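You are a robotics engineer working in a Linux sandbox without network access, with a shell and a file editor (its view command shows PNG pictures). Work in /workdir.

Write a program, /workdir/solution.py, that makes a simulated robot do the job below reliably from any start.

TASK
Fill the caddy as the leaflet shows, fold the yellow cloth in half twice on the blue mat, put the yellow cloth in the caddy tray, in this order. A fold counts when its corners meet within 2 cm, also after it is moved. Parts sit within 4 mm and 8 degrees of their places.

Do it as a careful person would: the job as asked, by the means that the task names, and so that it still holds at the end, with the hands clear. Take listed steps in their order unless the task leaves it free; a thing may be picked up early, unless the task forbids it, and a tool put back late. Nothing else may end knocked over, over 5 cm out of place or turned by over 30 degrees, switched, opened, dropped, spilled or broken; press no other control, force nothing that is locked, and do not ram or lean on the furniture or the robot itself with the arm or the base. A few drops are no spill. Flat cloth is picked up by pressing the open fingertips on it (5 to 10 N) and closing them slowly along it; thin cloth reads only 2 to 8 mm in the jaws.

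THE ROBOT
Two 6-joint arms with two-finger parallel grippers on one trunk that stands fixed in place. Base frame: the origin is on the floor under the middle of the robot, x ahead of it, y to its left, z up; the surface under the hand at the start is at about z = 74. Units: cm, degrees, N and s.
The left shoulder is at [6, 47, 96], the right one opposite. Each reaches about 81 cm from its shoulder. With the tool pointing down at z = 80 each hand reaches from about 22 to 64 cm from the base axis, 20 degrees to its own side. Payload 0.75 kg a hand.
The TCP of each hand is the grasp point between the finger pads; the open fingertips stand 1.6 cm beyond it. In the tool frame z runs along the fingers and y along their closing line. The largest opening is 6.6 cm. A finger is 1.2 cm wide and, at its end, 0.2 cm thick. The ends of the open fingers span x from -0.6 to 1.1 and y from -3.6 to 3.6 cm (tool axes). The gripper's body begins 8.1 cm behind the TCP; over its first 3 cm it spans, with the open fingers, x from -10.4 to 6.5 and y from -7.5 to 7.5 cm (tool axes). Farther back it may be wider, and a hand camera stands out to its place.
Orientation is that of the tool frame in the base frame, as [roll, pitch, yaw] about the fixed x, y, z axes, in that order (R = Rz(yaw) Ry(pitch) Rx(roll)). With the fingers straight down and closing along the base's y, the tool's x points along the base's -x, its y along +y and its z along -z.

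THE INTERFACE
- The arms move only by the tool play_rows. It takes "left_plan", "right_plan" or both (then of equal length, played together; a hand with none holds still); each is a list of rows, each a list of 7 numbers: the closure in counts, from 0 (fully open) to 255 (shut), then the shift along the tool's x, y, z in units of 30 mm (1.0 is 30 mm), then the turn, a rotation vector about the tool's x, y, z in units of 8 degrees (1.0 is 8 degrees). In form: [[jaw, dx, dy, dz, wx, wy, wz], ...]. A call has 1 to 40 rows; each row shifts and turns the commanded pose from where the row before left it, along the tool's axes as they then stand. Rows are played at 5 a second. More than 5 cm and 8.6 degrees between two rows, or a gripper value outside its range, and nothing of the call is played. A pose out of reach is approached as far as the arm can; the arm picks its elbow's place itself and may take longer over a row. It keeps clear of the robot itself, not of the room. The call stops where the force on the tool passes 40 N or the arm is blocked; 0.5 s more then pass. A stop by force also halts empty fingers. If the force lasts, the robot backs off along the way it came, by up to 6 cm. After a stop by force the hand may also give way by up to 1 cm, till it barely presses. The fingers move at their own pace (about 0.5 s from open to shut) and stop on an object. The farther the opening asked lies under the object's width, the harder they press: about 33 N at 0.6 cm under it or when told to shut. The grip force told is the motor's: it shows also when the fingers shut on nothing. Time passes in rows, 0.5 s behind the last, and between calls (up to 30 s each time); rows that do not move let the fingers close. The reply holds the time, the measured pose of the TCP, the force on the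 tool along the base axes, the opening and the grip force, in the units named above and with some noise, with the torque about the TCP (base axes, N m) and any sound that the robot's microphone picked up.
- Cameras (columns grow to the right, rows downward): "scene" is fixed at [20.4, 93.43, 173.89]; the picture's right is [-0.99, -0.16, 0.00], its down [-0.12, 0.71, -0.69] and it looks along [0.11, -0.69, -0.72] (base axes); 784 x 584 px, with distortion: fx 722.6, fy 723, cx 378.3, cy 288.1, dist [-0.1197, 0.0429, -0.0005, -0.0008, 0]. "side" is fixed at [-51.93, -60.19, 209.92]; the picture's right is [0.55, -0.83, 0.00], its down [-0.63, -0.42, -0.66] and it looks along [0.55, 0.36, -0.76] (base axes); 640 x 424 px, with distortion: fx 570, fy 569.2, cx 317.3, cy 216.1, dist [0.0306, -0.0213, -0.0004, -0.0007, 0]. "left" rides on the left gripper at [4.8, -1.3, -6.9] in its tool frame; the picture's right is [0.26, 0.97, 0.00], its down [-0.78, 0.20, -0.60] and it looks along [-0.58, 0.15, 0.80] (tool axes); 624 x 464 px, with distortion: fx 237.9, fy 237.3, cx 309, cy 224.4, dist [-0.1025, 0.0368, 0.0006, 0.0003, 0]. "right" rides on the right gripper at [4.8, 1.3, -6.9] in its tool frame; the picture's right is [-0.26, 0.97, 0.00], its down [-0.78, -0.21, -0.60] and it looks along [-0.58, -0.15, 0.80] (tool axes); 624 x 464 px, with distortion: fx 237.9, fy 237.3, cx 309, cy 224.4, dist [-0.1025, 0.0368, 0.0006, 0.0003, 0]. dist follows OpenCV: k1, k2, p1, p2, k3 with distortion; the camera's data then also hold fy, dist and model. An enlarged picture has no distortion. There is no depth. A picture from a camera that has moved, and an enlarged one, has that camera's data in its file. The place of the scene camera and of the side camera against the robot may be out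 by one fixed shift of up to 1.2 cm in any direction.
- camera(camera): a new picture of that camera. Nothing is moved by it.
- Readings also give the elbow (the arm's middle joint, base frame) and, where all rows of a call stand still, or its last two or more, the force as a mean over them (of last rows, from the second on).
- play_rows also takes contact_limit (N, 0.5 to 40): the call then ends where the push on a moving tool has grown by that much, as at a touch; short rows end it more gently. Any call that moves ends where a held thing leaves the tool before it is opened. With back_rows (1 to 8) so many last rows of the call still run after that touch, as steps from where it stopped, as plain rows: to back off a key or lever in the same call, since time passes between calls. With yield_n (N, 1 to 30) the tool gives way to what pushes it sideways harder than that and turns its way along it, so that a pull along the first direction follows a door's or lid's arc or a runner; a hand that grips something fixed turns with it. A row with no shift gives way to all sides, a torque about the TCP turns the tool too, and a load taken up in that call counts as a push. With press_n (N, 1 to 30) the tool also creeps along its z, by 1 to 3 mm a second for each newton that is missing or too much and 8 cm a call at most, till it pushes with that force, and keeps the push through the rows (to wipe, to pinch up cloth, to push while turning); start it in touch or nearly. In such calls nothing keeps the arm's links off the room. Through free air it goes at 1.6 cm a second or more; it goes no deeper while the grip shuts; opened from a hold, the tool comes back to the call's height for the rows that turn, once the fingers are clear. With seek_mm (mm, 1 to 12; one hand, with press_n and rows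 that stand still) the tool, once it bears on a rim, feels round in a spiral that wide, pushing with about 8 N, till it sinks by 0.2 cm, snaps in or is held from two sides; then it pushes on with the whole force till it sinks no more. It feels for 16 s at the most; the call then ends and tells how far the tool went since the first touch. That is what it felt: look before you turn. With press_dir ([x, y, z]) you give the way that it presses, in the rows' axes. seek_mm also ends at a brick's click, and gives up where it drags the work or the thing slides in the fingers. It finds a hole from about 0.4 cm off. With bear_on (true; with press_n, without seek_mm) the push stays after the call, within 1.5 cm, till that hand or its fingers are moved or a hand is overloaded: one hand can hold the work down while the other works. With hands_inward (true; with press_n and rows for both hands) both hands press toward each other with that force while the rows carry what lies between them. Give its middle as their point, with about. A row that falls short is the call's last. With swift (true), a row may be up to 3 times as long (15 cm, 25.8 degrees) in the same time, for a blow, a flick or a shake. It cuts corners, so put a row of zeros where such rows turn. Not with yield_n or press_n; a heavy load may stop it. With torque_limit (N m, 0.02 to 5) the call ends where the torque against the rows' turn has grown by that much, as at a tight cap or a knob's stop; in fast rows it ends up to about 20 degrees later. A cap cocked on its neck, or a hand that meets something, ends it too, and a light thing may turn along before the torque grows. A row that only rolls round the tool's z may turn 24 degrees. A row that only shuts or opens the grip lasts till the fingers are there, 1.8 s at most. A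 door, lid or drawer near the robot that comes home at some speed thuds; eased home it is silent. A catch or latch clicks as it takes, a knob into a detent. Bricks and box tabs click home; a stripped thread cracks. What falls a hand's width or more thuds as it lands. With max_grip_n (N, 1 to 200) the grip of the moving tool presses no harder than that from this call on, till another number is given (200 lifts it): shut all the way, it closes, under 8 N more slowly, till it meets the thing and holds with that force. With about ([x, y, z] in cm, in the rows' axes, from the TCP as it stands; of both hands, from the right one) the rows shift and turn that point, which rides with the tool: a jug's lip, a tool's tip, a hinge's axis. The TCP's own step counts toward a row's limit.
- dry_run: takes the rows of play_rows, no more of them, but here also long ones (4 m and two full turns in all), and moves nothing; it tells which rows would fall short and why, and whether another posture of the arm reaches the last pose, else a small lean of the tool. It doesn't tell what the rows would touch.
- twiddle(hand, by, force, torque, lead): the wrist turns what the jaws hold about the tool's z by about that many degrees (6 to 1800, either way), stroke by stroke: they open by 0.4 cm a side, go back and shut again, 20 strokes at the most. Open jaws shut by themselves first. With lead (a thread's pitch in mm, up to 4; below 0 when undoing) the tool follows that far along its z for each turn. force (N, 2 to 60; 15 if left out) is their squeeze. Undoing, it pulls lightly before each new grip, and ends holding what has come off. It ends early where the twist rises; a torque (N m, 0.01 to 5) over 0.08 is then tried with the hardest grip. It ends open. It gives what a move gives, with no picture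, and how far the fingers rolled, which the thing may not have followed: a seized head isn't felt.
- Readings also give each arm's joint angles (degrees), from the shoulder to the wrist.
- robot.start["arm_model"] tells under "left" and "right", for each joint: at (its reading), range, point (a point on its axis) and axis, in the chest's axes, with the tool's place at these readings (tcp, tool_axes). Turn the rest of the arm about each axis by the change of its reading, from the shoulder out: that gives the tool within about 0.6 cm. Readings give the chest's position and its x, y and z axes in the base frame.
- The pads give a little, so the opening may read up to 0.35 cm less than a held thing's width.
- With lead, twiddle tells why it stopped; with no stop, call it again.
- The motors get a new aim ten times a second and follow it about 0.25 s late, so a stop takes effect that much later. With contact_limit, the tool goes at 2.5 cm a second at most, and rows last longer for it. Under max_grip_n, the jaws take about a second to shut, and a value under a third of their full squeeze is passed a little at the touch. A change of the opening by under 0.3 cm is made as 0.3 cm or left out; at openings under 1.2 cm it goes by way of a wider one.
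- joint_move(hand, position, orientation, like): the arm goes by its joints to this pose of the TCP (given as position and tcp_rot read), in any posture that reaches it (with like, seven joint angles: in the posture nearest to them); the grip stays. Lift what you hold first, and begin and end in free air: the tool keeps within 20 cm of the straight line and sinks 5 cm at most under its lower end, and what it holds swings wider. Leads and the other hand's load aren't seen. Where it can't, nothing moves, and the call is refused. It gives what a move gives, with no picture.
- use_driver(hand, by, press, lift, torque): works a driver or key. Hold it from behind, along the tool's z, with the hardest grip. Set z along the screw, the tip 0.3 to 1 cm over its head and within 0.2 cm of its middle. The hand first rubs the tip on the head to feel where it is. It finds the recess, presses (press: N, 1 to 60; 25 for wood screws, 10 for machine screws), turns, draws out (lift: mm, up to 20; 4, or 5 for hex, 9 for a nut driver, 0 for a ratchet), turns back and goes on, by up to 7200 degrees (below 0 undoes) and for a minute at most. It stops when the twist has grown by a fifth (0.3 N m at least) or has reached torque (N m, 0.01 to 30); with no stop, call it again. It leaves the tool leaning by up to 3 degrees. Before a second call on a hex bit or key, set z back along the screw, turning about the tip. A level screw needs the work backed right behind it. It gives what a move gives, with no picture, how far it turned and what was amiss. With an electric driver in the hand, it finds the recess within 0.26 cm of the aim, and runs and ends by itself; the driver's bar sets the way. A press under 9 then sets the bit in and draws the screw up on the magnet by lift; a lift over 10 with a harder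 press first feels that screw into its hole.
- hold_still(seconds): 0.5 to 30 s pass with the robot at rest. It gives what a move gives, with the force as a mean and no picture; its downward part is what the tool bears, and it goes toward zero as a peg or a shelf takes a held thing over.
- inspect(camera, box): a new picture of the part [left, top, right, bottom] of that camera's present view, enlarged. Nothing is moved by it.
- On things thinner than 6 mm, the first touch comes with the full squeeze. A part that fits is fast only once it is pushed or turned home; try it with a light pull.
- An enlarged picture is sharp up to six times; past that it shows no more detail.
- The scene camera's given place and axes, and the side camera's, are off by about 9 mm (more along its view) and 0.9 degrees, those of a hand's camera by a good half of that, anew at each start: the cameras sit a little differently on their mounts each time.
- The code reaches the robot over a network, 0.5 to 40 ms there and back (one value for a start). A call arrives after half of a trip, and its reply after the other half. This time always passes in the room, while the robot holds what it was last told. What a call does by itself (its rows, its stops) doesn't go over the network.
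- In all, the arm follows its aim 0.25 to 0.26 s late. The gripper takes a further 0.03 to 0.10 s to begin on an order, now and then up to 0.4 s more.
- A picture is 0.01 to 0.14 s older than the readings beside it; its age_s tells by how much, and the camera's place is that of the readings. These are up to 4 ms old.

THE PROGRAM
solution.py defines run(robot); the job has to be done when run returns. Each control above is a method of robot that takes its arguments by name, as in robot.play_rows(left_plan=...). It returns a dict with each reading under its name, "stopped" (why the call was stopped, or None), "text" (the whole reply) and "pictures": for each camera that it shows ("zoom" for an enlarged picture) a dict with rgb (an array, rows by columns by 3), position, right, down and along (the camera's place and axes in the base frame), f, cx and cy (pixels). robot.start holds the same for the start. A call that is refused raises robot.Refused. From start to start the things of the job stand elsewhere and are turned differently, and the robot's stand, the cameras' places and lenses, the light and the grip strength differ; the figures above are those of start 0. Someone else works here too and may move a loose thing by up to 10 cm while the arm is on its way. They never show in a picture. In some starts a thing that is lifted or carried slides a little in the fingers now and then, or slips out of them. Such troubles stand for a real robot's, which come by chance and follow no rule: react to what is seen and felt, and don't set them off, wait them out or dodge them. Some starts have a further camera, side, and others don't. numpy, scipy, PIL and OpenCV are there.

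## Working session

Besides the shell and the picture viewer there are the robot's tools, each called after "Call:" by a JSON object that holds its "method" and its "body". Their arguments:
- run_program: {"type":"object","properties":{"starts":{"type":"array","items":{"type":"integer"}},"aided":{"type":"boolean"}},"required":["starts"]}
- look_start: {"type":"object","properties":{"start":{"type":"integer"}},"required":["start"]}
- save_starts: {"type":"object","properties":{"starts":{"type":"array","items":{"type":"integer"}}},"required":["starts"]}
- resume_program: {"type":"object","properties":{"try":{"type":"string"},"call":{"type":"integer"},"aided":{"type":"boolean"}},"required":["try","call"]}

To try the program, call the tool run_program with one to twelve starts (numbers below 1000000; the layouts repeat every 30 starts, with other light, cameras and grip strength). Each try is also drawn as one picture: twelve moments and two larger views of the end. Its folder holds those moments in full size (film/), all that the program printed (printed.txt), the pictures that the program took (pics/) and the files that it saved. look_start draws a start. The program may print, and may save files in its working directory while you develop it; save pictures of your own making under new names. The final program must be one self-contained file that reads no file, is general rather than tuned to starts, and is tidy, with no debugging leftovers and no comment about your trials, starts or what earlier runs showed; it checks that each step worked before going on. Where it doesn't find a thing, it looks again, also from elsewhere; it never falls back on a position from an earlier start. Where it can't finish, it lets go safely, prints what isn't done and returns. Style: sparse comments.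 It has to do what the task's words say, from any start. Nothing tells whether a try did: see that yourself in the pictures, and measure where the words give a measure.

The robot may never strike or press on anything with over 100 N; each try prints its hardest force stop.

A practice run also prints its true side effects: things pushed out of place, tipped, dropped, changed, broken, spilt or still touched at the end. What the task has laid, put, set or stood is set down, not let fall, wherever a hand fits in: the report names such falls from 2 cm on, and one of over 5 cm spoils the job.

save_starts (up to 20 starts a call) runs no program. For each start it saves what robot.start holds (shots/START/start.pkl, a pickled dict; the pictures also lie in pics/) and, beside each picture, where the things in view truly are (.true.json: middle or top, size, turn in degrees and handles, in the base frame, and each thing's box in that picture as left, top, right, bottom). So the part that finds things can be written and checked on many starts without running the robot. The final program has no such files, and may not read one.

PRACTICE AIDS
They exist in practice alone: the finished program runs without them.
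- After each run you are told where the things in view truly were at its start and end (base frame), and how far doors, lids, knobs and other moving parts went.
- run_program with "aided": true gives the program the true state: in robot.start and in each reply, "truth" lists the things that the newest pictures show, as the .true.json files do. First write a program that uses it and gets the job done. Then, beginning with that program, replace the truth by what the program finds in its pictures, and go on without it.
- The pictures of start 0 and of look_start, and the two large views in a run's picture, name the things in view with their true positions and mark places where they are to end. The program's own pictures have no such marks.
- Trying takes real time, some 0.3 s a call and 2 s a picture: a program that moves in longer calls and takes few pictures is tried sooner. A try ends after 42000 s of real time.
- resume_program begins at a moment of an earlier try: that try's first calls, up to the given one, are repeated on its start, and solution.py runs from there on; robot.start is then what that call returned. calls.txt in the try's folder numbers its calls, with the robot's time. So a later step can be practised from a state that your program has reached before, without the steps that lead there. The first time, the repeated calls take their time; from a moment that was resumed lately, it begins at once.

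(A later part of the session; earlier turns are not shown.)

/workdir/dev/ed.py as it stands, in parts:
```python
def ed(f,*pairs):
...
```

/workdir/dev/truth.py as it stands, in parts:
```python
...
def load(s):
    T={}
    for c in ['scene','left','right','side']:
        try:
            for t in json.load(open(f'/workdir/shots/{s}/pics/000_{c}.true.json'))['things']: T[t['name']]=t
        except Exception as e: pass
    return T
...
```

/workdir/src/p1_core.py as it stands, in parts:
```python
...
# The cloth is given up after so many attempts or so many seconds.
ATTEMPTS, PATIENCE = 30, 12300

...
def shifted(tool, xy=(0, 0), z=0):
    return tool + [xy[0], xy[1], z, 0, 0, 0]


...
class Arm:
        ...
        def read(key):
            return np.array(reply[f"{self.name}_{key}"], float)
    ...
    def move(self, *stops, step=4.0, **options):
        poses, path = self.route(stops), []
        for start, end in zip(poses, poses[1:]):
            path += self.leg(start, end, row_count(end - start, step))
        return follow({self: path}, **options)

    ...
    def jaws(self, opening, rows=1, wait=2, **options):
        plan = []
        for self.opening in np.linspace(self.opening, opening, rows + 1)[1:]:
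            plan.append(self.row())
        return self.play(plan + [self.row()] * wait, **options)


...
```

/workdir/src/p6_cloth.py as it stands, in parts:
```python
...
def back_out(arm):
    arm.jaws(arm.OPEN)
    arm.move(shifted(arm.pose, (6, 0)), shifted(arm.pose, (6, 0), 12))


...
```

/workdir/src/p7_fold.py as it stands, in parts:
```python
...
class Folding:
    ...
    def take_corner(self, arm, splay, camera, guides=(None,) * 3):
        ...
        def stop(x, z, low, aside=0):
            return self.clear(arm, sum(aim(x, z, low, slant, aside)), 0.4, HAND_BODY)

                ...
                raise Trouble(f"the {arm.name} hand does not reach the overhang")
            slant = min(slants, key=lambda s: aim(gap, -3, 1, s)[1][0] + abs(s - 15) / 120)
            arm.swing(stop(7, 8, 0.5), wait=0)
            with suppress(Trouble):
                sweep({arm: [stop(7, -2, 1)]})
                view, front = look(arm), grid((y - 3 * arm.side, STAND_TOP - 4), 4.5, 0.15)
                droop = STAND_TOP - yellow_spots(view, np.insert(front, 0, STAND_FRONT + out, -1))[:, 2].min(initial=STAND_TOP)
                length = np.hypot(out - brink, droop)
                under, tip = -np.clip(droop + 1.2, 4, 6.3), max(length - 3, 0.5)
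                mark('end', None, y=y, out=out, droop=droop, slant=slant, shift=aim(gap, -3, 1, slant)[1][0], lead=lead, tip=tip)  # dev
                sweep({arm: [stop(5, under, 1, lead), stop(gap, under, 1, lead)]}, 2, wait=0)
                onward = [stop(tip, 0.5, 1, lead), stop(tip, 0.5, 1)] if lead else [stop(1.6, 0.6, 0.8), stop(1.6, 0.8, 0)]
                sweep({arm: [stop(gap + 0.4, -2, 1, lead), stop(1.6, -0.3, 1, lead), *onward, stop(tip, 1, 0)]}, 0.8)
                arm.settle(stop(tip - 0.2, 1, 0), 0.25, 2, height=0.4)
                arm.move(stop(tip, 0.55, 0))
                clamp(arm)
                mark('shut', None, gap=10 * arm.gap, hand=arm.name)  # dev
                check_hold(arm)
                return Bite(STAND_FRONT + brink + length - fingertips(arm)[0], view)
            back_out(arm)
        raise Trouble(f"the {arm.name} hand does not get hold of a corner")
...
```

```bash
cd /workdir; cat dev/hook.py | head -50; for s in 248 267; do grep -n -i "stop\|force" runs/150_start$s/calls.txt runs/150_start$s/log.txt | cut -c1-220 | head; done; grep -n "fail" -B14 runs/150_start258/log.txt | cut -c1-150 | head -40
```

```text
import pickle, time
np.set_printoptions(precision=2, suppress=True, linewidth=200)
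LOG = dict(views=[], ev=[]); T0 = time.time(); TRUTH = {}; LAST = {}; NCALL = [0]; NOW = [0]
def note_(*a):
    with open('log.txt', 'a') as f: print('[%d %.0f %.0f]' % (NCALL[0], NOW[0], time.time() - T0), *a, file=f)
def dump(): pickle.dump(LOG, open('log.pkl', 'wb'))
class Spy:
    def __init__(s, robot):
        s.r = robot; s.start = robot.start; s.Refused = robot.Refused; s.take(robot.start)
        LOG['start'] = {k: v for k, v in robot.start.items() if k != 'pictures'}
    def take(s, r):
        LAST.update({a: b for a, b in r.items() if a.startswith(('left_', 'right_'))})
        NOW[0] = r.get('time', NOW[0]) or 0
        for t in r.get('truth') or []: TRUTH[t['name']] = dict(t, at=NCALL[0])
    def __getattr__(s, k):
        def f(**kw):
            r = getattr(s.r, k)(**kw); NCALL[0] += 1; s.take(r)
            if r.get('stopped'): note_('STOP', k, r['stopped'])
            if k == 'play_rows':
                x = [l for l in r['text'].split('\n') if not l.startswith(('left_', 'right_', 'time', 'chest'))]
                if any(w in ' '.join(x) for w in ('short', 'not ', 'reach', 'limit')): note_('TEXT', ' | '.join(x)[:400])
            for name, pic in (r.get('pictures') or {}).items():
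                LOG['views'].append(dict(call=NCALL[0], cam=kw.get('camera'), pic={a: b for a, b in pic.items() if a != 'rgb'},
                    reply=dict(LAST, truth=r.get('truth'))))
            return r
        return f
def shot(robot, tag, cam='scene'):
    robot.camera(camera=cam); t = TRUTH['yellow cloth']; LOG['views'][-1]['tag'] = tag
    note_('SHOT', tag, t['at'] == NCALL[0], t['own_corners'], t['lies_open'], t['top_z'], {k: v for k, v in t.items() if k not in ('name', 'centre', 'corners', 'top_z', 'own_corners', 'lies_open', 'box', 'at')})
ROBOT = []; LOG['marks'] = []; CYCLE = [0]; P = {}
def mark(tag, arm=None, **kw):
    if arm is not None: look(arm)
    t = TRUTH.get('yellow cloth') or {}
    if arm is not None and t and t['at'] != NCALL[0] or tag in SHOTS: ROBOT[0].camera(camera='scene'); t = TRUTH.get('yellow cloth') or {}
    LOG['views'][-1]['tag'] = '%d %s' % (CYCLE[0], tag)
    LOG['marks'].append(dict(kw, tag=tag, cycle=CYCLE[0], call=NCALL[0], t=NOW[0], view=len(LOG['views']) - 1, P=dict(P), arm=arm and arm.name,
        c=np.array(t.get('own_corners', np.zeros((4, 3)))), open=t.get('lies_open'), top=t.get('top_z'), fresh=t.get('at') == NCALL[0],
        **{a.name: dict(tool=a.tool, gap=float(a.gap), force=a.force) for a in ROBOT[1:]}))
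    note_('MARK', tag, *['%.2f' % a.gap for a in ROBOT[1:]], kw)
SHOTS = set()
def where(item):
    t = TRUTH.get(item.name) or {}
    return np.r_[t.get('centre', [0, 0, 0]), t.get('tilt', 0)]
ZOOMS = []
def zoom(point, radius, cam='scene', tag=''):
    p = ROBOT[0].start['pictures'].get(cam) if 'pictures' in ROBOT[0].start else None
    p = p or LOG.setdefault('cam' + cam, None) or ROBOT[0].camera(camera=cam)['pictures'][cam]; LOG['cam' + cam] = {k: v for k, v in p.items() if k != 'rgb'}
    d = np.subtract(point, p['position']); w = d @ p['along']; u, v, r = p['cx'] + p['f'] * (d @ p['right']) / w, p['cy'] + p['f'] * (d @ p['down']) / w, p['f'] * radius / w
    im = ROBOT[0].inspect(camera=cam, box=[int(u - r), int(v - r), int(u + r), int(v + r)])['pictures']['zoom']['rgb']
runs/150_start248/log.txt:95:[395 583 1235] STOP play_rows stopped in row 1 (right hand): the force on the tool passed its limit at 45 N (the readings are from after the stop); the commanded pose is now the measured one
runs/150_start248/log.txt:96:[395 583 1235] TEXT right joints allow a turn about the tool's z of: [220.0, -120.0] | stops so far: 1, the hardest at 45 N | stopped in row 1 (right hand): the force on the tool passed its l
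runs/150_start248/log.txt:169:[718 1152 2760] STOP play_rows stopped in row 1 (right hand): the force on the tool passed its limit at 50 N (the readings are from after the stop) (hand on the robot's body); the commanded 
runs/150_start248/log.txt:170:[718 1152 2760] TEXT right joints allow a turn about the tool's z of: [220.0, -120.0] | stops so far: 2, the hardest at 50 N | stopped in row 1 (right hand): the force on the tool passed its
runs/150_start267/log.txt:97:[361 556 1197] STOP play_rows stopped in row 1 (right hand): the force on the tool passed its limit at 48 N (the readings are from after the stop) (hand on the robot's body); the commanded po
runs/150_start267/log.txt:98:[361 556 1197] TEXT right joints allow a turn about the tool's z of: [230.0, -120.0] | stops so far: 1, the hardest at 48 N | stopped in row 1 (right hand): the force on the tool passed its l
runs/150_start267/log.txt:101:[372 575 1263] STOP play_rows stopped in row 1 (right hand): the force on the tool passed its limit at 46 N (the readings are from after the stop) (hand on the robot's body); the commanded p
runs/150_start267/log.txt:102:[372 575 1263] TEXT right joints allow a turn about the tool's z of: [230.0, -120.0] | stops so far: 2, the hardest at 48 N | stopped in row 1 (right hand): the force on the tool passed its 
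runs/150_start267/log.txt:105:[383 595 1335] STOP play_rows stopped in row 1 (right hand): the force on the tool passed its limit at 46 N (the readings are from after the stop); the commanded pose is now the measured one
runs/150_start267/log.txt:106:[383 595 1335] TEXT right joints allow a turn about the tool's z of: [220.0, -120.0] | stops so far: 3, the hardest at 48 N | stopped in row 1 (right hand): the force on the tool passed its 
68-       [ 0.25,  0.15, -1.37],
69-       [ 0.17,  0.17, -1.76],
70-       [ 0.03,  0.21, -2.31]])}
71-[249 314 428] MARK overview 6.59 6.57 {'fits': 3, 'moved': array([-0.06, -0.15, -0.55])}
72-[249 314 428] MARK identify 6.59 6.57 {'item': 'keyboard brush', 'kind': 'W', 'place': array([ 60.21, -19.19,  74.4 ,   0.  ,   0.  ,   1.  ]), 'tr
73-[251 318 432] MARK brink 6.59 6.57 {'x': np.float64(-1.1000000000000014), 'step': np.float32(4.6474495)}
74-[253 322 435] MARK brink 6.59 6.57 {'x': np.float64(-1.1000000000000014), 'step': np.float32(4.157984)}
75-[267 345 476] MARK pressed 3.56 6.57 {'aim': array([[43.02, 14.99]])}
76-[269 354 526] MARK pinched 0.00 6.57 {'opening': 3.5, 'gap': [np.float64(0.0)]}
77-[273 358 552] MARK pressed 4.56 6.57 {'aim': array([[43.02, 14.99]])}
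78-[275 368 597] MARK pinched 0.00 6.57 {'opening': 4.5, 'gap': [np.float64(0.0)]}
79-[279 372 619] MARK pressed 6.01 6.57 {'aim': array([[43.02, 14.99]])}
80-[281 382 672] STOP play_rows stopped in row 5 (left hand): the held thing left the tool; the commanded pose is now the measured one
81-[281 382 672] MARK pinched 0.06 6.57 {'opening': 6, 'gap': [np.float64(0.6)]}
82:[290 396 692] MARK fail 6.59 6.57 {'why': 'the cloth could not be picked up'}
```

```bash
cd /workdir; sed -n 93,98p runs/150_start248/log.txt | cut -c1-260 | sed 's/np.float64//g'; sed -n 165,175p runs/150_start248/log.txt | sed 's/np.float64//g' | cut -c1-240; sed -n 95,108p runs/150_start267/log.txt | grep -v TEXT | sed 's/np.float64//g' | cut -c1-240; sed -n 354,366p runs/150_start267/calls.txt; grep -c "STOP.*passed its limit" runs/14[089]_*/log.txt runs/138_*/log.txt | grep -v ":0"
```

```text
[390 574 1209] MARK end 0.14 6.61 {'y': (-13.899999999999999), 'out': (1.4000000000000021), 'droop': (0.8499999999999943), 'slant': 15, 'shift': np.int64(0), 'lead': 0, 'tip': 0.5}
[394 582 1232] MARK shut 0.14 0.00 {'gap': (0.0), 'hand': 'right'}
[395 583 1235] STOP play_rows stopped in row 1 (right hand): the force on the tool passed its limit at 45 N (the readings are from after the stop); the commanded pose is now the measured one
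[395 583 1235] TEXT right joints allow a turn about the tool's z of: [220.0, -120.0] | stops so far: 1, the hardest at 45 N | stopped in row 1 (right hand): the force on the tool passed its limit at 45 N (the readings are from after the stop); the commanded po
[401 593 1269] MARK end 0.14 6.61 {'y': (-14.05), 'out': (2.0000000000000036), 'droop': (2.6500000000000057), 'slant': 15, 'shift': np.int64(0), 'lead': 0, 'tip': (0.5418921496849749)}
[406 602 1302] MARK shut 0.14 0.16 {'gap': (1.6), 'hand': 'right'}
[701 1123 2699] MARK end 0.23 6.53 {'y': (-11.67850000000002), 'out': (1.2500000000000036), 'droop': (0.4000000000000057), 'slant': 15, 'shift': np.int64(0), 'lead': 0, 'tip': 0.5}
[706 1132 2718] MARK shut 0.23 0.00 {'gap': (0.0), 'hand': 'right'}
[713 1143 2743] MARK end 0.23 6.61 {'y': (-11.65), 'out': (1.100000000000005), 'droop': (0.4000000000000057), 'slant': 15, 'shift': np.int64(0), 'lead': 0, 'tip': 0.5}
[717 1151 2758] MARK shut 0.23 0.00 {'gap': (0.0), 'hand': 'right'}
[718 1152 2760] STOP play_rows stopped in row 1 (right hand): the force on the tool passed its limit at 50 N (the readings are from after the stop) (hand on the robot's body); the commanded pose is now the measured one
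[718 1152 2760] TEXT right joints allow a turn about the tool's z of: [220.0, -120.0] | stops so far: 2, the hardest at 50 N | stopped in row 1 (right hand): the force on the tool passed its limit at 50 N (the readings are from after the st
[724 1162 2781] MARK end 0.23 6.61 {'y': (-11.65), 'out': (1.100000000000005), 'droop': (0.25), 'slant': 15, 'shift': np.int64(0), 'lead': 0, 'tip': 0.5}
[729 1172 2799] MARK shut 0.23 0.00 {'gap': (0.0), 'hand': 'right'}
[732 1175 2807] MARK fail 0.23 6.57 {'why': 'the right hand does not get hold of a corner'}
[739 1189 2841] MARK fail 2.54 6.57 {'why': 'time'}
[744 1197 2846] MARK ended 6.53 6.57 {}
[356 546 1166] MARK end 0.21 6.61 {'y': (-14.5), 'out': (-0.5499999999999972), 'droop': (0.0), 'slant': 15, 'shift': np.int64(0), 'lead': 0, 'tip': 0.5}
[360 554 1193] MARK shut 0.21 0.00 {'gap': (0.0), 'hand': 'right'}
[361 556 1197] STOP play_rows stopped in row 1 (right hand): the force on the tool passed its limit at 48 N (the readings are from after the stop) (hand on the robot's body); the commanded pose is now the measured one
[367 566 1232] MARK end 0.21 6.61 {'y': (-14.5), 'out': (-0.5499999999999972), 'droop': (0.0), 'slant': 15, 'shift': np.int64(0), 'lead': 0, 'tip': 0.5}
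[371 574 1259] MARK shut 0.21 0.00 {'gap': (0.0), 'hand': 'right'}
[372 575 1263] STOP play_rows stopped in row 1 (right hand): the force on the tool passed its limit at 46 N (the readings are from after the stop) (hand on the robot's body); the commanded pose is now the measured one
[378 585 1300] MARK end 0.21 6.61 {'y': (-14.349999999999998), 'out': (-0.5499999999999972), 'droop': (0.0), 'slant': 15, 'shift': np.int64(0), 'lead': 0, 'tip': 0.5}
[382 594 1330] MARK shut 0.21 0.00 {'gap': (0.0), 'hand': 'right'}
[383 595 1335] STOP play_rows stopped in row 1 (right hand): the force on the tool passed its limit at 46 N (the readings are from after the stop); the commanded pose is now the measured one
[385 596 1342] MARK fail 0.21 6.58 {'why': 'the right hand does not get hold of a corner'}
[399 624 1418] MARK pressed 3.46 6.58 {'aim': array([[41.32, 28.48]])}
354 544.8 s play_rows
355 546.3 s play_rows
356 546.3 s camera
357 547.9 s play_rows
358 551.2 s play_rows
359 552.0 s play_rows
360 554.5 s play_rows
361 555.6 s play_rows
362 557.4 s play_rows
363 560.9 s play_rows
364 560.9 s camera
365 564.3 s play_rows
366 565.9 s play_rows
runs/140_start185/log.txt:2
runs/140_start189/log.txt:1
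runs/149_start226/log.txt:2
runs/138_start154/log.txt:1
runs/138_start173/log.txt:1
```

```bash
cd /workdir; cat > /tmp/o2.py <<'E'
import pickle,numpy as np,glob
R=[]
for f in sorted(sum([glob.glob(f'/workdir/runs/{r}_*/log.pkl') for r in (138,140,148,149,150)],[])):
    M=pickle.load(open(f,'rb'))['marks']; b=dict(zip(('right','left'),[m['x'] for m in M if m['tag']=='brink'] or [0,0]))
    for k,m in enumerate(M):
        if m['tag']=='end': e=m
        if m['tag']=='shut' and not e.get('lead',0):
            h=m['hand']; R.append((e['out']-b[h],e['droop'],e.get('shift',0),m['gap']>.35))
R=np.array(R); L=np.hypot(R[:,0],R[:,1])
for s0,s1 in((0,.3),(.3,1),(1,9)):
    print('shift',s0,s1,*['L<%.1f %d/%d'%(b,R[k,3].sum(),k.sum()) for a,b in zip((0,1,1.5,2,2.5,3,4),(1,1.5,2,2.5,3,4,9)) for k in [(L>=a)&(L<b)&(R[:,2]>=s0)&(R[:,2]<s1)]])
O=R[:,0]-R[:,2]
print(*['out-shift<%.1f %d/%d'%(b,R[k,3].sum(),k.sum()) for a,b in zip((-9,0,.4,.8,1.2,1.6,2),(0,.4,.8,1.2,1.6,2,9)) for k in [(O>=a)&(O<b)]])
print(*['L<%.1f out %.1f'%(b,R[k,0].mean()) for a,b in zip((0,1.5,2,2.5,3,3.5,4,5),(1.5,2,2.5,3,3.5,4,5,9)) for k in [(L>=a)&(L<b)]])
E
python3 /tmp/o2.py
```

```text
shift 0 0.3 L<1.0 0/3 L<1.5 1/2 L<2.0 2/7 L<2.5 43/45 L<3.0 148/155 L<4.0 117/119 L<9.0 11/11
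shift 0.3 1 L<1.0 0/5 L<1.5 0/4 L<2.0 7/9 L<2.5 10/15 L<3.0 66/79 L<4.0 71/92 L<9.0 7/34
shift 1 9 L<1.0 0/0 L<1.5 0/0 L<2.0 1/1 L<2.5 1/5 L<3.0 15/28 L<4.0 16/23 L<9.0 2/4
out-shift<0.0 6/20 out-shift<0.4 17/38 out-shift<0.8 14/54 out-shift<1.2 57/69 out-shift<1.6 78/93 out-shift<2.0 89/97 out-shift<9.0 257/270
L<1.5 out 0.6 L<2.0 out 1.6 L<2.5 out 2.0 L<3.0 out 2.1 L<3.5 out 2.2 L<4.0 out 2.4 L<5.0 out 2.1 L<9.0 out 1.2
```

```bash
cd /workdir; cat > /tmp/e3.py <<'E'
exec(open('/workdir/dev/ed.py').read())
ed('src/p6_cloth.py','''    arm.jaws(arm.OPEN)
    arm.move(shifted(arm.pose, (6, 0)), shifted(arm.pose, (6, 0), 12))
''','''    """Let go at the stand's edge without lowering the lower finger."""
    arm.opening = max(arm.opening, 1.5)
    arm.move(shifted(arm.pose, (0.3, 0), 0.8), wait=2)
    arm.move(shifted(arm.pose, (6, 0)), shifted(arm.pose, (6, 0), 12))
''')
ed('src/p7_fold.py','''                under, tip = -np.clip(droop + 1.2, 4, 6.3), max(length - 3, 0.5)
''','''                under, rise, tip = -np.clip(droop + 1.2, 4, 6.3), np.clip(length - 0.7, 0.9, 1.6), max(length - 3, 0.5)
''','[stop(1.6, 0.6, 0.8), stop(1.6, 0.8, 0)]','[stop(rise, 0.6, 0.8), stop(rise, 0.8, 0)]','stop(1.6, -0.3, 1, lead)','stop(rise, -0.3, 1, lead)')
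ed('src/p1_core.py','30, 12300','30, 12600')
E
python3 /tmp/e3.py; dev/mf.sh; python3 dev/fake.py 9 16 | cut -c1-200; dev/mf.sh final; awk 'length>125 {print FILENAME": "FNR": "length}' solution.py | wc -l; grep -n "#" solution.py | grep -v "# ------" | cut -c1-170; tail -45 solution.py; cp solution.py /tmp/final_151.py
```

```text
undefined set()
unused ['run', 'shot']
2385 solution.py
9 28,8,-9/-2 28,8,-12/-2 >35,14,241(-25,-14) square:Rhigh-1.9 
16 32,3,-9/-2 33,6,-21/-2 >40,10,242(-25,-14) 
undefined set()
unused ['run']
2262 solution.py
9
28:# The cloth is given up after so many attempts or so many seconds.
31:# In the leaflet's order. Each is a round body with a cap; well is its place along the caddy's row.
151:    # joint zeros, shift and tilt of the base, shift and turn of the camera
601:    # distance, spin, lean outward, lean sideways
1236:# Its corners go round from the near right by the far right; tips are the rim's nearest points to them.
1548:# How the right and left hand hold an edge: their distance, how they point inward and where their cameras are.
1550:# How much cloth a hand took, and its view of the overhang just before.
1552:# The middle of the front edge of the robot's own stand. Cloth is drawn over it, and taken where it sticks out.
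1554:# The strip's way down (short of its place, height). Its edges drag before the rest lands, which keeps them together.
1556:# The folded cloth is pinched this far from its middle, and its corners must be seen to meet within this distance.
        if not self.corners_meet(square, FLOOR):
            raise Trouble("its corners have come apart")
        if self.table.return_caddy():
            self.find_in_tray(square[2])

    def finish(self, mishaps, deadline):
        """Start over until the cloth lies well folded in the tray."""
        for attempts_left in reversed(range(ATTEMPTS)):
            try:
                return self.fold_and_store()
            except mishaps as trouble:
                print(f"An attempt at the cloth did not work: {trouble}.")
            again = attempts_left and time.monotonic() < deadline
            for step in (self.left.untangle, self.right.untangle, self.put_down,
                         self.arrange if again else self.table.return_caddy):
                with suppress(*mishaps):
                    step()
            if not again:
                raise Trouble("the cloth could not be folded well enough")


# ---------------------------------------------------------------- the job

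def run(robot):
    arms = Arm(robot, "left"), Arm(robot, "right")
    mishaps = Trouble, robot.Refused, ValueError, IndexError, TypeError, cv2.error
    undone = ["filling the caddy", "folding the cloth and putting it in the tray"]
    deadline = time.monotonic() + PATIENCE
    try:
        table = Table(survey_table(robot, *arms))
        filling = Filling(table)
        filling.fill()
        undone.pop(0)
        Folding(table).finish(mishaps, deadline)
        undone = ["leaving the caddy filled and in its place"]
        filling.check()
        if not table.caddy_is_home():
            raise Trouble("the caddy does not slide back")
        print("Done: the caddy is filled and the folded cloth lies in its tray.")
    except mishaps as trouble:
        print(f"Not done: {'; '.join(undone)} ({trouble}).")
    for arm in arms:
        with suppress(*mishaps):
            arm.jaws(arm.OPEN)
            park(arm)
```

Call:
{"method": "run_program", "body": {"starts": [300,302,305,307,310,313,315,318,320,323,325,328]}}

```text
start 300: the program ran to its end; ended at 1696 s after 938 calls; force stops 0; side effects: none; picture: runs/151_start300/film.png
truly, at the start (base frame, cm): air duster middle [32.5, -5.3, 79.9], turned -26.0 degrees; putty pot middle [27.5, -19.3, 76.8], turned 145.0 degrees; screen spray middle [33.4, -12.1, 79.3], turned 169.0 degrees; swab tube middle [28.5, -10.8, 78.0], turned -97.0 degrees; keyboard brush middle [26.7, -27.7, 77.8], turned -112.0 degrees; yellow cloth middle [53.8, 16.8, 76.0], its own corners [[41.8, 19.5, 75.6], [45.9, 15.8, 74.3], [55.4, 5.0, 74.3], [58.7, 21.7, 77.6]], 29% lying open; blue mat top [50.5, 17.5, 74.2], turned -100.0 degrees; caddy tray top [46.5, -17.3, 74.4], turned -100.0 degrees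; caddy middle [49.5, -17.8, 75.5], turned -100.0 degrees
truly, at the end (base frame, cm): air duster middle [60.7, -12.6, 80.3], turned -82.0 degrees; putty pot middle [59.6, -17.9, 77.2], turned 111.0 degrees; screen spray middle [58.7, -22.5, 79.7], turned -128.0 degrees; swab tube middle [58.0, -26.8, 78.4], turned -74.0 degrees; keyboard brush middle [57.1, -30.5, 78.2], turned -138.0 degrees; yellow cloth middle [45.6, -19.2, 75.2], its own corners [[43.4, -9.0, 74.7], [43.4, -9.8, 74.9], [43.0, -10.1, 74.5], [43.2, -10.2, 74.6]], 25% lying open; blue mat top [50.5, 17.5, 74.2], turned -100.0 degrees; caddy tray top [45.9, -18.4, 74.4], turned -101.0 degrees; fan carton middle [50.7, 51.4, 75.2], turned -93.0 degrees; white spares box right front ear middle [47.6, 60.8, 74.1], turned to -0.0 degrees (shut 90.0, open 0.0); blue staff t-shirt middle [35.5, -77.0, 76.4], its own corners (two of the hem, then the upper outer ends) [[36.1, -54.0, 74.2], [41.1, -72.4, 74.1], [40.9, -92.8, 74.1], [44.8, -62.7, 74.8]], the middle of its top edge [42.4, -92.1, 74.2], 25% lying open; white spares box right side middle [57.3, 59.1, 74.1], turned to 0.0 degrees (shut 90.0, open 0.0); white spares box inner wall middle [45.0, 73.7, 74.1], turned to 0.0 degrees (shut 90.0, open 0.0); white spares box wall top middle [47.5, 73.3, 74.1], turned to -0.0 degrees (shut 90.0, open 0.0)
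truly, parts that move: white spares box right front ear turns from 90 (shut) to 0 (open) degrees: -0 at the start, -0 to -0 on the way, -0 at the end; white spares box right side turns from 90 (shut) to 0 (open) degrees: 0 at the start, 0 to 0 on the way, 0 at the end; white spares box right back ear turns from 90 (shut) to 0 (open) degrees: 0 at the start, 0 to 0 on the way, 0 at the end; white spares box right lid wing turns from 90 (shut) to 0 (open) degrees: 0 at the start, 0 to 0 on the way, 0 at the end; white spares box inner wall turns from 90 (shut) to 0 (open) degrees: 0 at the start, 0 to 0 on the way, 0 at the end; white spares box wall top turns from 90 (shut) to 0 (open) degrees: -0 at the start, -0 to -0 on the way, -0 at the end; white spares box front wall turns from 90 (shut) to 0 (open) degrees: -0 at the start, -0 to -0 on the way, -0 at the end
An attempt at the cloth did not work: its corners have come apart.
Done: the caddy is filled and the folded cloth lies in its tray.

start 302: the program ran to its end; ended at 5309 s after 2842 calls; force stops 0; side effects: none; picture: runs/151_start302/film.png
truly, at the start (base frame, cm): air duster middle [24.9, -6.6, 79.9], turned -151.0 degrees; putty pot middle [33.8, -29.9, 76.8], turned 14.0 degrees; screen spray middle [24.3, -28.8, 79.3], turned -54.0 degrees; swab tube middle [25.6, -13.4, 78.0], turned -177.0 degrees; keyboard brush middle [22.2, -20.0, 77.8], turned 65.0 degrees; yellow cloth middle [39.4, 22.4, 76.4], its own corners [[30.4, 20.7, 75.2], [35.9, 21.0, 74.3], [47.5, 15.2, 74.3], [33.4, 29.0, 74.3]], 21% lying open; blue mat top [41.6, 21.3, 74.2], turned -94.0 degrees; caddy tray top [40.9, -13.7, 74.4], turned -94.0 degrees; caddy middle [43.9, -14.0, 75.5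], turned -94.0 degrees
truly, at the end (base frame, cm): air duster middle [50.2, -7.2, 80.3], turned 148.0 degrees; putty pot middle [49.8, -12.7, 77.2], turned 50.0 degrees; screen spray middle [49.5, -17.4, 79.7], turned -25.0 degrees; swab tube middle [49.2, -21.7, 78.4], turned -146.0 degrees; keyboard brush middle [48.9, -25.5, 78.2], turned -14.0 degrees; yellow cloth middle [39.3, 16.5, 75.4], its own corners [[31.2, 7.5, 75.1], [46.6, 19.2, 75.1], [31.3, 24.0, 74.4], [38.3, 16.0, 74.4]], 32% lying open; blue mat top [41.6, 21.3, 74.2], turned -94.0 degrees; caddy tray top [36.2, -14.8, 74.4], turned -94.0 degrees; fan carton middle [38.7, 55.1, 75.2], turned -87.0 degrees; white spares box right front ear middle [34.7, 64.2, 74.1], turned to -0.0 degrees (shut 90.0, open 0.0); paste carton middle [50.7, 54.7, 75.1], turned -10.0 degrees; white spares box right side middle [44.5, 63.4, 74.1], turned to 0.0 degrees (shut 90.0, open 0.0); blue staff t-shirt middle [35.5, -74.2, 76.4], its own corners (two of the hem, then the upper outer ends) [[33.9, -51.2, 74.2], [40.7, -69.1, 74.1], [42.3, -89.4, 74.1], [43.4, -59.1, 74.8]], the middle of its top edge [43.7, -88.5, 74.2], 25% lying open; white spares box right back ear middle [54.0, 62.7, 74.1], turned to 0.0 degrees (shut 90.0, open 0.0)
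truly, parts that move: white spares box right front ear turns from 90 (shut) to 0 (open) degrees: -0 at the start, -0 to -0 on the way, -0 at the end; white spares box right side turns from 90 (shut) to 0 (open) degrees: 0 at the start, 0 to 0 on the way, 0 at the end; white spares box right lid wing turns from 90 (shut) to 0 (open) degrees: 0 at the start, 0 to 0 on the way, 0 at the end; white spares box right back ear turns from 90 (shut) to 0 (open) degrees: 0 at the start, 0 to 0 on the way, 0 at the end; white spares box back wall turns from 90 (shut) to 0 (open) degrees: -0 at the start, -0 to -0 on the way, -0 at the end; white spares box inner wall turns from 90 (shut) to 0 (open) degrees: 0 at the start, 0 to 0 on the way, 0 at the end; white spares box wall top turns from 90 (shut) to 0 (open) degrees: -0 at the start, -0 to -0 on the way, -0 at the end; white spares box front wall turns from 90 (shut) to 0 (open) degrees: -0 at the start, -0 to -0 on the way, -0 at the end
An attempt at the cloth did not work: its corners have come apart.
An attempt at the cloth did not work: its corners do not meet.
An attempt at the cloth did not work: its corners do not meet.
An attempt at the cloth did not work: its corners have come apart.
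An attempt at the cloth did not work: its corners have come apart.
An attempt at the cloth did not work: its corners have come apart.
An attempt at the cloth did not work: the right hand does not get hold of a corner.
Not done: folding the cloth and putting it in the tray (the cloth could not be folded well enough).

start 305: the program ran to its end; ended at 3218 s after 1705 calls; force stops 1, the hardest at 43 N; side effects: none; picture: runs/151_start305/film.png
truly, at the start (base frame, cm): air duster middle [41.9, -18.7, 79.9], turned 151.0 degrees; putty pot middle [44.8, -30.2, 76.8], turned 88.0 degrees; screen spray middle [46.7, -35.9, 79.3], turned 101.0 degrees; swab tube middle [39.9, -11.6, 78.0], turned -14.0 degrees; keyboard brush middle [43.5, -24.9, 77.8], turned 76.0 degrees; yellow cloth middle [49.1, 21.8, 76.3], its own corners [[38.6, 19.6, 74.9], [43.8, 17.9, 74.3], [56.6, 14.9, 74.3], [49.4, 35.7, 74.6]], 27% lying open; blue mat top [48.7, 17.0, 74.2], turned -78.0 degrees; caddy tray top [57.8, -16.9, 74.4], turned -78.0 degrees; caddy middle [60.7, -16.3, 75.5], turned -78.0 degrees
truly, at the end (base frame, cm): air duster middle [67.0, -7.1, 80.3], turned 85.0 degrees; putty pot middle [68.0, -12.5, 77.2], turned 94.0 degrees; screen spray middle [68.9, -17.1, 79.7], turned 180.0 degrees; swab tube middle [69.8, -21.3, 78.4], turned 13.0 degrees; keyboard brush middle [70.5, -25.1, 78.2], turned 124.0 degrees; yellow cloth middle [55.5, -18.4, 75.0], its own corners [[50.1, -10.0, 74.7], [50.3, -11.2, 75.3], [50.4, -9.9, 75.1], [50.2, -9.9, 74.9]], 24% lying open; blue mat top [48.7, 17.0, 74.2], turned -78.0 degrees; caddy tray top [55.5, -18.2, 74.4], turned -79.0 degrees; fan carton middle [36.5, 48.7, 75.2], turned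 -71.0 degrees; white spares box right front ear middle [30.2, 56.3, 74.1], turned to -0.0 degrees (shut 90.0, open 0.0); white spares box right side middle [39.8, 58.2, 74.1], turned to 0.0 degrees (shut 90.0, open 0.0); paste carton middle [48.2, 51.6, 75.1], turned 6.0 degrees; white spares box wall top middle [25.5, 67.8, 74.1], turned to -0.0 degrees (shut 90.0, open 0.0); white spares box inner wall middle [23.1, 67.3, 74.1], turned to 0.0 degrees (shut 90.0, open 0.0); white spares box front wall middle [27.9, 68.3, 74.1], turned to -0.0 degrees (shut 90.0, open 0.0); white spares box right back ear middle [49.1, 60.2, 74.1], turned to 0.0 degrees (shut 90.0, open 0.0)
truly, parts that move: white spares box right side turns from 90 (shut) to 0 (open) degrees: 0 at the start, 0 to 0 on the way, 0 at the end; white spares box right front ear turns from 90 (shut) to 0 (open) degrees: -0 at the start, -0 to -0 on the way, -0 at the end; white spares box right back ear turns from 90 (shut) to 0 (open) degrees: 0 at the start, 0 to 0 on the way, 0 at the end; white spares box right lid wing turns from 90 (shut) to 0 (open) degrees: 0 at the start, 0 to 0 on the way, 0 at the end; white spares box inner wall turns from 90 (shut) to 0 (open) degrees: 0 at the start, 0 to 0 on the way, 0 at the end; white spares box back wall turns from 90 (shut) to 0 (open) degrees: -0 at the start, -0 to -0 on the way, -0 at the end; white spares box wall top turns from 90 (shut) to 0 (open) degrees: -0 at the start, -0 to -0 on the way, -0 at the end; white spares box front wall turns from 90 (shut) to 0 (open) degrees: -0 at the start, -0 to -0 on the way, -0 at the end
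An attempt at the cloth did not work: a hand holds only one layer of the strip.
An attempt at the cloth did not work: the left hand does not get hold of a corner.
An attempt at the cloth did not work: its corners do not meet.
An attempt at the cloth did not work: a move was stopped.
Done: the caddy is filled and the folded cloth lies in its tray.

start 307: the program ran to its end; ended at 998 s after 589 calls; force stops 3, the hardest at 55 N; side effects: none; picture: runs/151_start307/film.png
truly, at the start (base frame, cm): air duster middle [34.0, -14.0, 79.9], turned -58.0 degrees; putty pot middle [36.6, -29.4, 76.8], turned -135.0 degrees; screen spray middle [39.1, -37.9, 79.3], turned 152.0 degrees; swab tube middle [52.3, -32.7, 78.0], turned -28.0 degrees; keyboard brush middle [37.3, -21.6, 77.8], turned -156.0 degrees; yellow cloth middle [47.0, 25.1, 76.0], its own corners [[37.2, 23.8, 75.2], [43.2, 21.0, 74.3], [56.1, 19.1, 74.3], [46.5, 38.0, 74.4]], 23% lying open; blue mat top [42.7, 18.0, 74.2], turned -77.0 degrees; caddy tray top [52.8, -15.6, 74.4], turned -77.0 degrees; caddy middle [55.7, -14.9, 75.5], turned -77.0 degrees
truly, at the end (base frame, cm): air duster middle [62.9, -5.4, 80.3], turned -63.0 degrees; putty pot middle [64.0, -10.6, 77.2], turned -41.0 degrees; screen spray middle [64.9, -15.4, 79.7], turned -134.0 degrees; swab tube middle [65.8, -19.6, 78.4], turned 40.0 degrees; keyboard brush middle [66.6, -23.2, 78.2], turned -105.0 degrees; yellow cloth middle [51.8, -16.8, 75.0], its own corners [[46.8, -8.6, 75.4], [47.1, -8.3, 75.4], [46.9, -8.1, 74.6], [46.4, -8.7, 74.6]], 25% lying open; blue mat top [42.7, 18.0, 74.2], turned -77.0 degrees; caddy tray top [51.5, -16.6, 74.4], turned -78.0 degrees; fan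 carton middle [29.5, 49.3, 75.2], turned -70.0 degrees; white spares box right front ear middle [23.0, 56.6, 74.1], turned to -0.0 degrees (shut 90.0, open 0.0); paste carton middle [41.1, 52.5, 75.1], turned 7.0 degrees; white spares box right side middle [32.5, 58.9, 74.1], turned to 0.0 degrees (shut 90.0, open 0.0); white spares box right back ear middle [41.7, 61.1, 74.1], turned to 0.0 degrees (shut 90.0, open 0.0); white spares box front wall middle [20.3, 68.6, 74.1], turned to -0.0 degrees (shut 90.0, open 0.0); white spares box wall top middle [17.9, 68.1, 74.1], turned to -0.0 degrees (shut 90.0, open 0.0); white spares box middle [29.6, 70.9, 74.1], turned -77.0 degrees
truly, parts that move: white spares box right front ear turns from 90 (shut) to 0 (open) degrees: -0 at the start, -0 to -0 on the way, -0 at the end; white spares box right side turns from 90 (shut) to 0 (open) degrees: 0 at the start, 0 to 0 on the way, 0 at the end; white spares box right lid wing turns from 90 (shut) to 0 (open) degrees: 0 at the start, 0 to 0 on the way, 0 at the end; white spares box right back ear turns from 90 (shut) to 0 (open) degrees: 0 at the start, 0 to 0 on the way, 0 at the end; white spares box front wall turns from 90 (shut) to 0 (open) degrees: -0 at the start, -0 to -0 on the way, -0 at the end; white spares box wall top turns from 90 (shut) to 0 (open) degrees: -0 at the start, -0 to -0 on the way, -0 at the end; white spares box inner wall turns from 90 (shut) to 0 (open) degrees: 0 at the start, 0 to 0 on the way, 0 at the end; white spares box back wall turns from 90 (shut) to 0 (open) degrees: -0 at the start, -0 to -0 on the way, -0 at the end
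Done: the caddy is filled and the folded cloth lies in its tray.

start 310: the program ran to its end; ended at 4992 s after 2608 calls; force stops 0; side effects: none; picture: runs/151_start310/film.png
truly, at the start (base frame, cm): air duster middle [32.0, -1.0, 79.9], turned 91.0 degrees; putty pot middle [30.3, -7.3, 76.8], turned 85.0 degrees; screen spray middle [40.0, -17.0, 79.3], turned 101.0 degrees; swab tube middle [28.5, 12.6, 78.0], turned -93.0 degrees; keyboard brush middle [30.7, -14.5, 77.8], turned -66.0 degrees; yellow cloth middle [52.0, 38.7, 76.1], its own corners [[42.6, 37.7, 75.1], [47.1, 35.4, 74.3], [62.0, 35.4, 74.4], [53.4, 51.5, 74.3]], 23% lying open; blue mat top [48.2, 34.4, 74.2], turned -94.0 degrees; caddy tray top [47.9, -0.7, 74.4], turned -94.0 degrees; caddy middle [50.9, -0.8, 75.5], turned -94.0 degrees
truly, at the end (base frame, cm): air duster middle [61.9, 5.0, 80.3], turned 115.0 degrees; putty pot middle [61.5, -0.4, 77.2], turned 112.0 degrees; screen spray middle [61.2, -5.1, 79.7], turned 128.0 degrees; swab tube middle [60.8, -9.5, 78.4], turned -116.0 degrees; keyboard brush middle [60.5, -13.3, 78.2], turned -56.0 degrees; yellow cloth middle [38.5, 22.8, 74.8], its own corners [[44.4, 40.1, 74.3], [25.1, 24.9, 73.4], [40.3, 25.1, 74.4], [26.1, 17.6, 74.9]], 46% lying open; blue mat top [48.2, 34.4, 74.2], turned -94.0 degrees; caddy tray top [47.9, -2.5, 74.4], turned -95.0 degrees; blue staff t-shirt middle [43.3, -61.2, 76.4], its own corners (two of the hem, then the upper outer ends) [[41.4, -38.2, 74.2], [48.4, -56.0, 74.1], [50.3, -76.3, 74.1], [51.0, -45.9, 74.8]], the middle of its top edge [51.7, -75.4, 74.2], 25% lying open; fan carton middle [44.8, 68.2, 75.2], turned -87.0 degrees
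truly, parts that move: white spares box right front ear turns from 90 (shut) to 0 (open) degrees: -0 at the start, -0 to -0 on the way, -0 at the end; white spares box right side turns from 90 (shut) to 0 (open) degrees: 0 at the start, 0 to 0 on the way, 0 at the end; white spares box right lid wing turns from 90 (shut) to 0 (open) degrees: 0 at the start, 0 to 0 on the way, 0 at the end; white spares box right back ear turns from 90 (shut) to 0 (open) degrees: 0 at the start, 0 to 0 on the way, 0 at the end; white spares box inner wall turns from 90 (shut) to 0 (open) degrees: 0 at the start, 0 to 0 on the way, 0 at the end; white spares box wall top turns from 90 (shut) to 0 (open) degrees: -0 at the start, -0 to -0 on the way, -0 at the end; white spares box front wall turns from 90 (shut) to 0 (open) degrees: -0 at the start, -0 to -0 on the way, -0 at the end
An attempt at the cloth did not work: its corners have come apart.
An attempt at the cloth did not work: the cloth does not hang open.
An attempt at the cloth did not work: the strip's free end does not lie flat.
An attempt at the cloth did not work: the right hand does not hold the cloth.
An attempt at the cloth did not work: its corners have come apart.
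An attempt at the cloth did not work: its corners have come apart.
An attempt at the cloth did not work: the cloth does not hang open.
An attempt at the cloth did not work: the strip's free end does not lie flat.
An attempt at the cloth did not work: the right hand does not get hold of a corner.
An attempt at the cloth did not work: the right hand does not get hold of a corner.
Not done: folding the cloth and putting it in the tray (the cloth could not be folded well enough).

start 313: the program ran to its end; ended at 2041 s after 1119 calls; force stops 0; side effects: none; picture: runs/151_start313/film.png
truly, at the start (base frame, cm): air duster middle [31.7, -14.7, 79.9], turned -84.0 degrees; putty pot middle [32.6, -31.0, 76.8], turned -88.0 degrees; screen spray middle [40.3, -36.9, 79.3], turned -111.0 degrees; swab tube middle [24.0, -6.7, 78.0], turned 34.0 degrees; keyboard brush middle [33.7, -25.5, 77.8], turned -45.0 degrees; yellow cloth middle [41.1, 19.3, 76.0], its own corners [[30.6, 17.9, 75.0], [35.1, 17.9, 74.3], [48.8, 14.7, 74.3], [41.2, 24.6, 76.3]], 27% lying open; blue mat top [40.6, 14.6, 74.2], turned -80.0 degrees; caddy tray top [48.5, -19.5, 74.4], turned -80.0 degrees; caddy middle [51.4, -19.0, 75.5], turned -80.0 degrees
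truly, at the end (base frame, cm): air duster middle [59.7, -10.2, 80.3], turned -102.0 degrees; putty pot middle [60.5, -15.7, 77.2], turned -60.0 degrees; screen spray middle [61.1, -20.5, 79.7], turned -55.0 degrees; swab tube middle [61.7, -24.7, 78.4], turned -42.0 degrees; keyboard brush middle [62.2, -28.6, 78.2], turned -4.0 degrees; yellow cloth middle [47.3, -21.2, 74.9], its own corners [[42.8, -12.7, 75.5], [42.6, -12.4, 74.5], [43.2, -11.8, 74.6], [43.3, -12.0, 74.8]], 25% lying open; blue mat top [40.6, 14.6, 74.2], turned -80.0 degrees; caddy tray top [47.6, -20.8, 74.4], turned -82.0 degrees; fan carton middle [29.6, 46.7, 75.2], turned -73.0 degrees; white spares box right front ear middle [23.6, 54.5, 74.1], turned to -0.0 degrees (shut 90.0, open 0.0); white spares box right side middle [33.2, 56.2, 74.1], turned to 0.0 degrees (shut 90.0, open 0.0); paste carton middle [41.4, 49.2, 75.1], turned 4.0 degrees; white spares box right back ear middle [42.6, 57.8, 74.1], turned to 0.0 degrees (shut 90.0, open 0.0); white spares box front wall middle [21.7, 66.7, 74.1], turned to -0.0 degrees (shut 90.0, open 0.0); white spares box middle [31.2, 68.3, 74.1], turned -80.0 degrees; white spares box wall top middle [19.3, 66.3, 74.1], turned to -0.0 degrees (shut 90.0, open 0.0)
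truly, parts that move: white spares box right front ear turns from 90 (shut) to 0 (open) degrees: -0 at the start, -0 to -0 on the way, -0 at the end; white spares box right side turns from 90 (shut) to 0 (open) degrees: 0 at the start, 0 to 0 on the way, 0 at the end; white spares box right lid wing turns from 90 (shut) to 0 (open) degrees: 0 at the start, 0 to 0 on the way, 0 at the end; white spares box right back ear turns from 90 (shut) to 0 (open) degrees: 0 at the start, 0 to 0 on the way, 0 at the end; white spares box front wall turns from 90 (shut) to 0 (open) degrees: -0 at the start, -0 to -0 on the way, -0 at the end; white spares box wall top turns from 90 (shut) to 0 (open) degrees: -0 at the start, -0 to -0 on the way, -0 at the end; white spares box inner wall turns from 90 (shut) to 0 (open) degrees: 0 at the start, 0 to 0 on the way, 0 at the end; white spares box back wall turns from 90 (shut) to 0 (open) degrees: -0 at the start, -0 to -0 on the way, -0 at the end
An attempt at the cloth did not work: the right hand does not hold the cloth.
An attempt at the cloth did not work: the cloth does not hang open.
An attempt at the cloth did not work: the second fold is not even.
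Done: the caddy is filled and the folded cloth lies in its tray.

start 315: the program ran to its end; ended at 5277 s after 2797 calls; force stops 0; side effects: none; picture: runs/151_start315/film.png
truly, at the start (base frame, cm): air duster middle [27.4, -11.4, 79.9], turned 114.0 degrees; putty pot middle [27.3, -27.3, 76.8], turned 153.0 degrees; screen spray middle [22.8, -4.1, 79.3], turned 54.0 degrees; swab tube middle [30.2, -3.7, 78.0], turned -72.0 degrees; keyboard brush middle [30.9, -16.8, 77.8], turned 174.0 degrees; yellow cloth middle [46.3, 21.8, 76.1], its own corners [[36.4, 28.1, 75.2], [40.5, 21.7, 74.3], [50.5, 10.7, 74.3], [53.1, 32.8, 74.4]], 31% lying open; blue mat top [41.8, 21.2, 74.2], turned -85.0 degrees; caddy tray top [46.7, -13.5, 74.4], turned -85.0 degrees; caddy middle [49.7, -13.2, 75.5], turned -85.0 degrees
truly, at the end (base frame, cm): air duster middle [58.8, -5.2, 80.3], turned 62.0 degrees; putty pot middle [59.0, -10.6, 77.2], turned 92.0 degrees; screen spray middle [59.3, -15.5, 79.7], turned -67.0 degrees; swab tube middle [59.6, -19.8, 78.4], turned -66.0 degrees; keyboard brush middle [59.9, -23.6, 78.2], turned -144.0 degrees; yellow cloth middle [39.7, 13.2, 74.7], its own corners [[30.4, 9.2, 75.3], [33.5, 9.5, 74.3], [30.3, 9.7, 74.3], [30.3, 9.6, 74.5]], 26% lying open; blue mat top [41.8, 21.2, 74.2], turned -85.0 degrees; caddy tray top [45.9, -14.7, 74.4], turned -87.0 degrees; fan carton middle [33.5, 54.2, 75.2], turned -78.0 degrees; white spares box right front ear middle [28.1, 62.4, 74.1], turned to -0.0 degrees (shut 90.0, open 0.0); paste carton middle [45.4, 55.7, 75.1], turned -1.0 degrees; white spares box right side middle [37.9, 63.2, 74.1], turned to 0.0 degrees (shut 90.0, open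 0.0); white spares box right back ear middle [47.3, 64.1, 74.1], turned to 0.0 degrees (shut 90.0, open 0.0); white spares box front wall middle [27.3, 74.7, 74.1], turned to -0.0 degrees (shut 90.0, open 0.0); white spares box wall top middle [24.8, 74.5, 74.1], turned to -0.0 degrees (shut 90.0, open 0.0); white spares box inner wall middle [22.4, 74.3, 74.1], turned to 0.0 degrees (shut 90.0, open 0.0)
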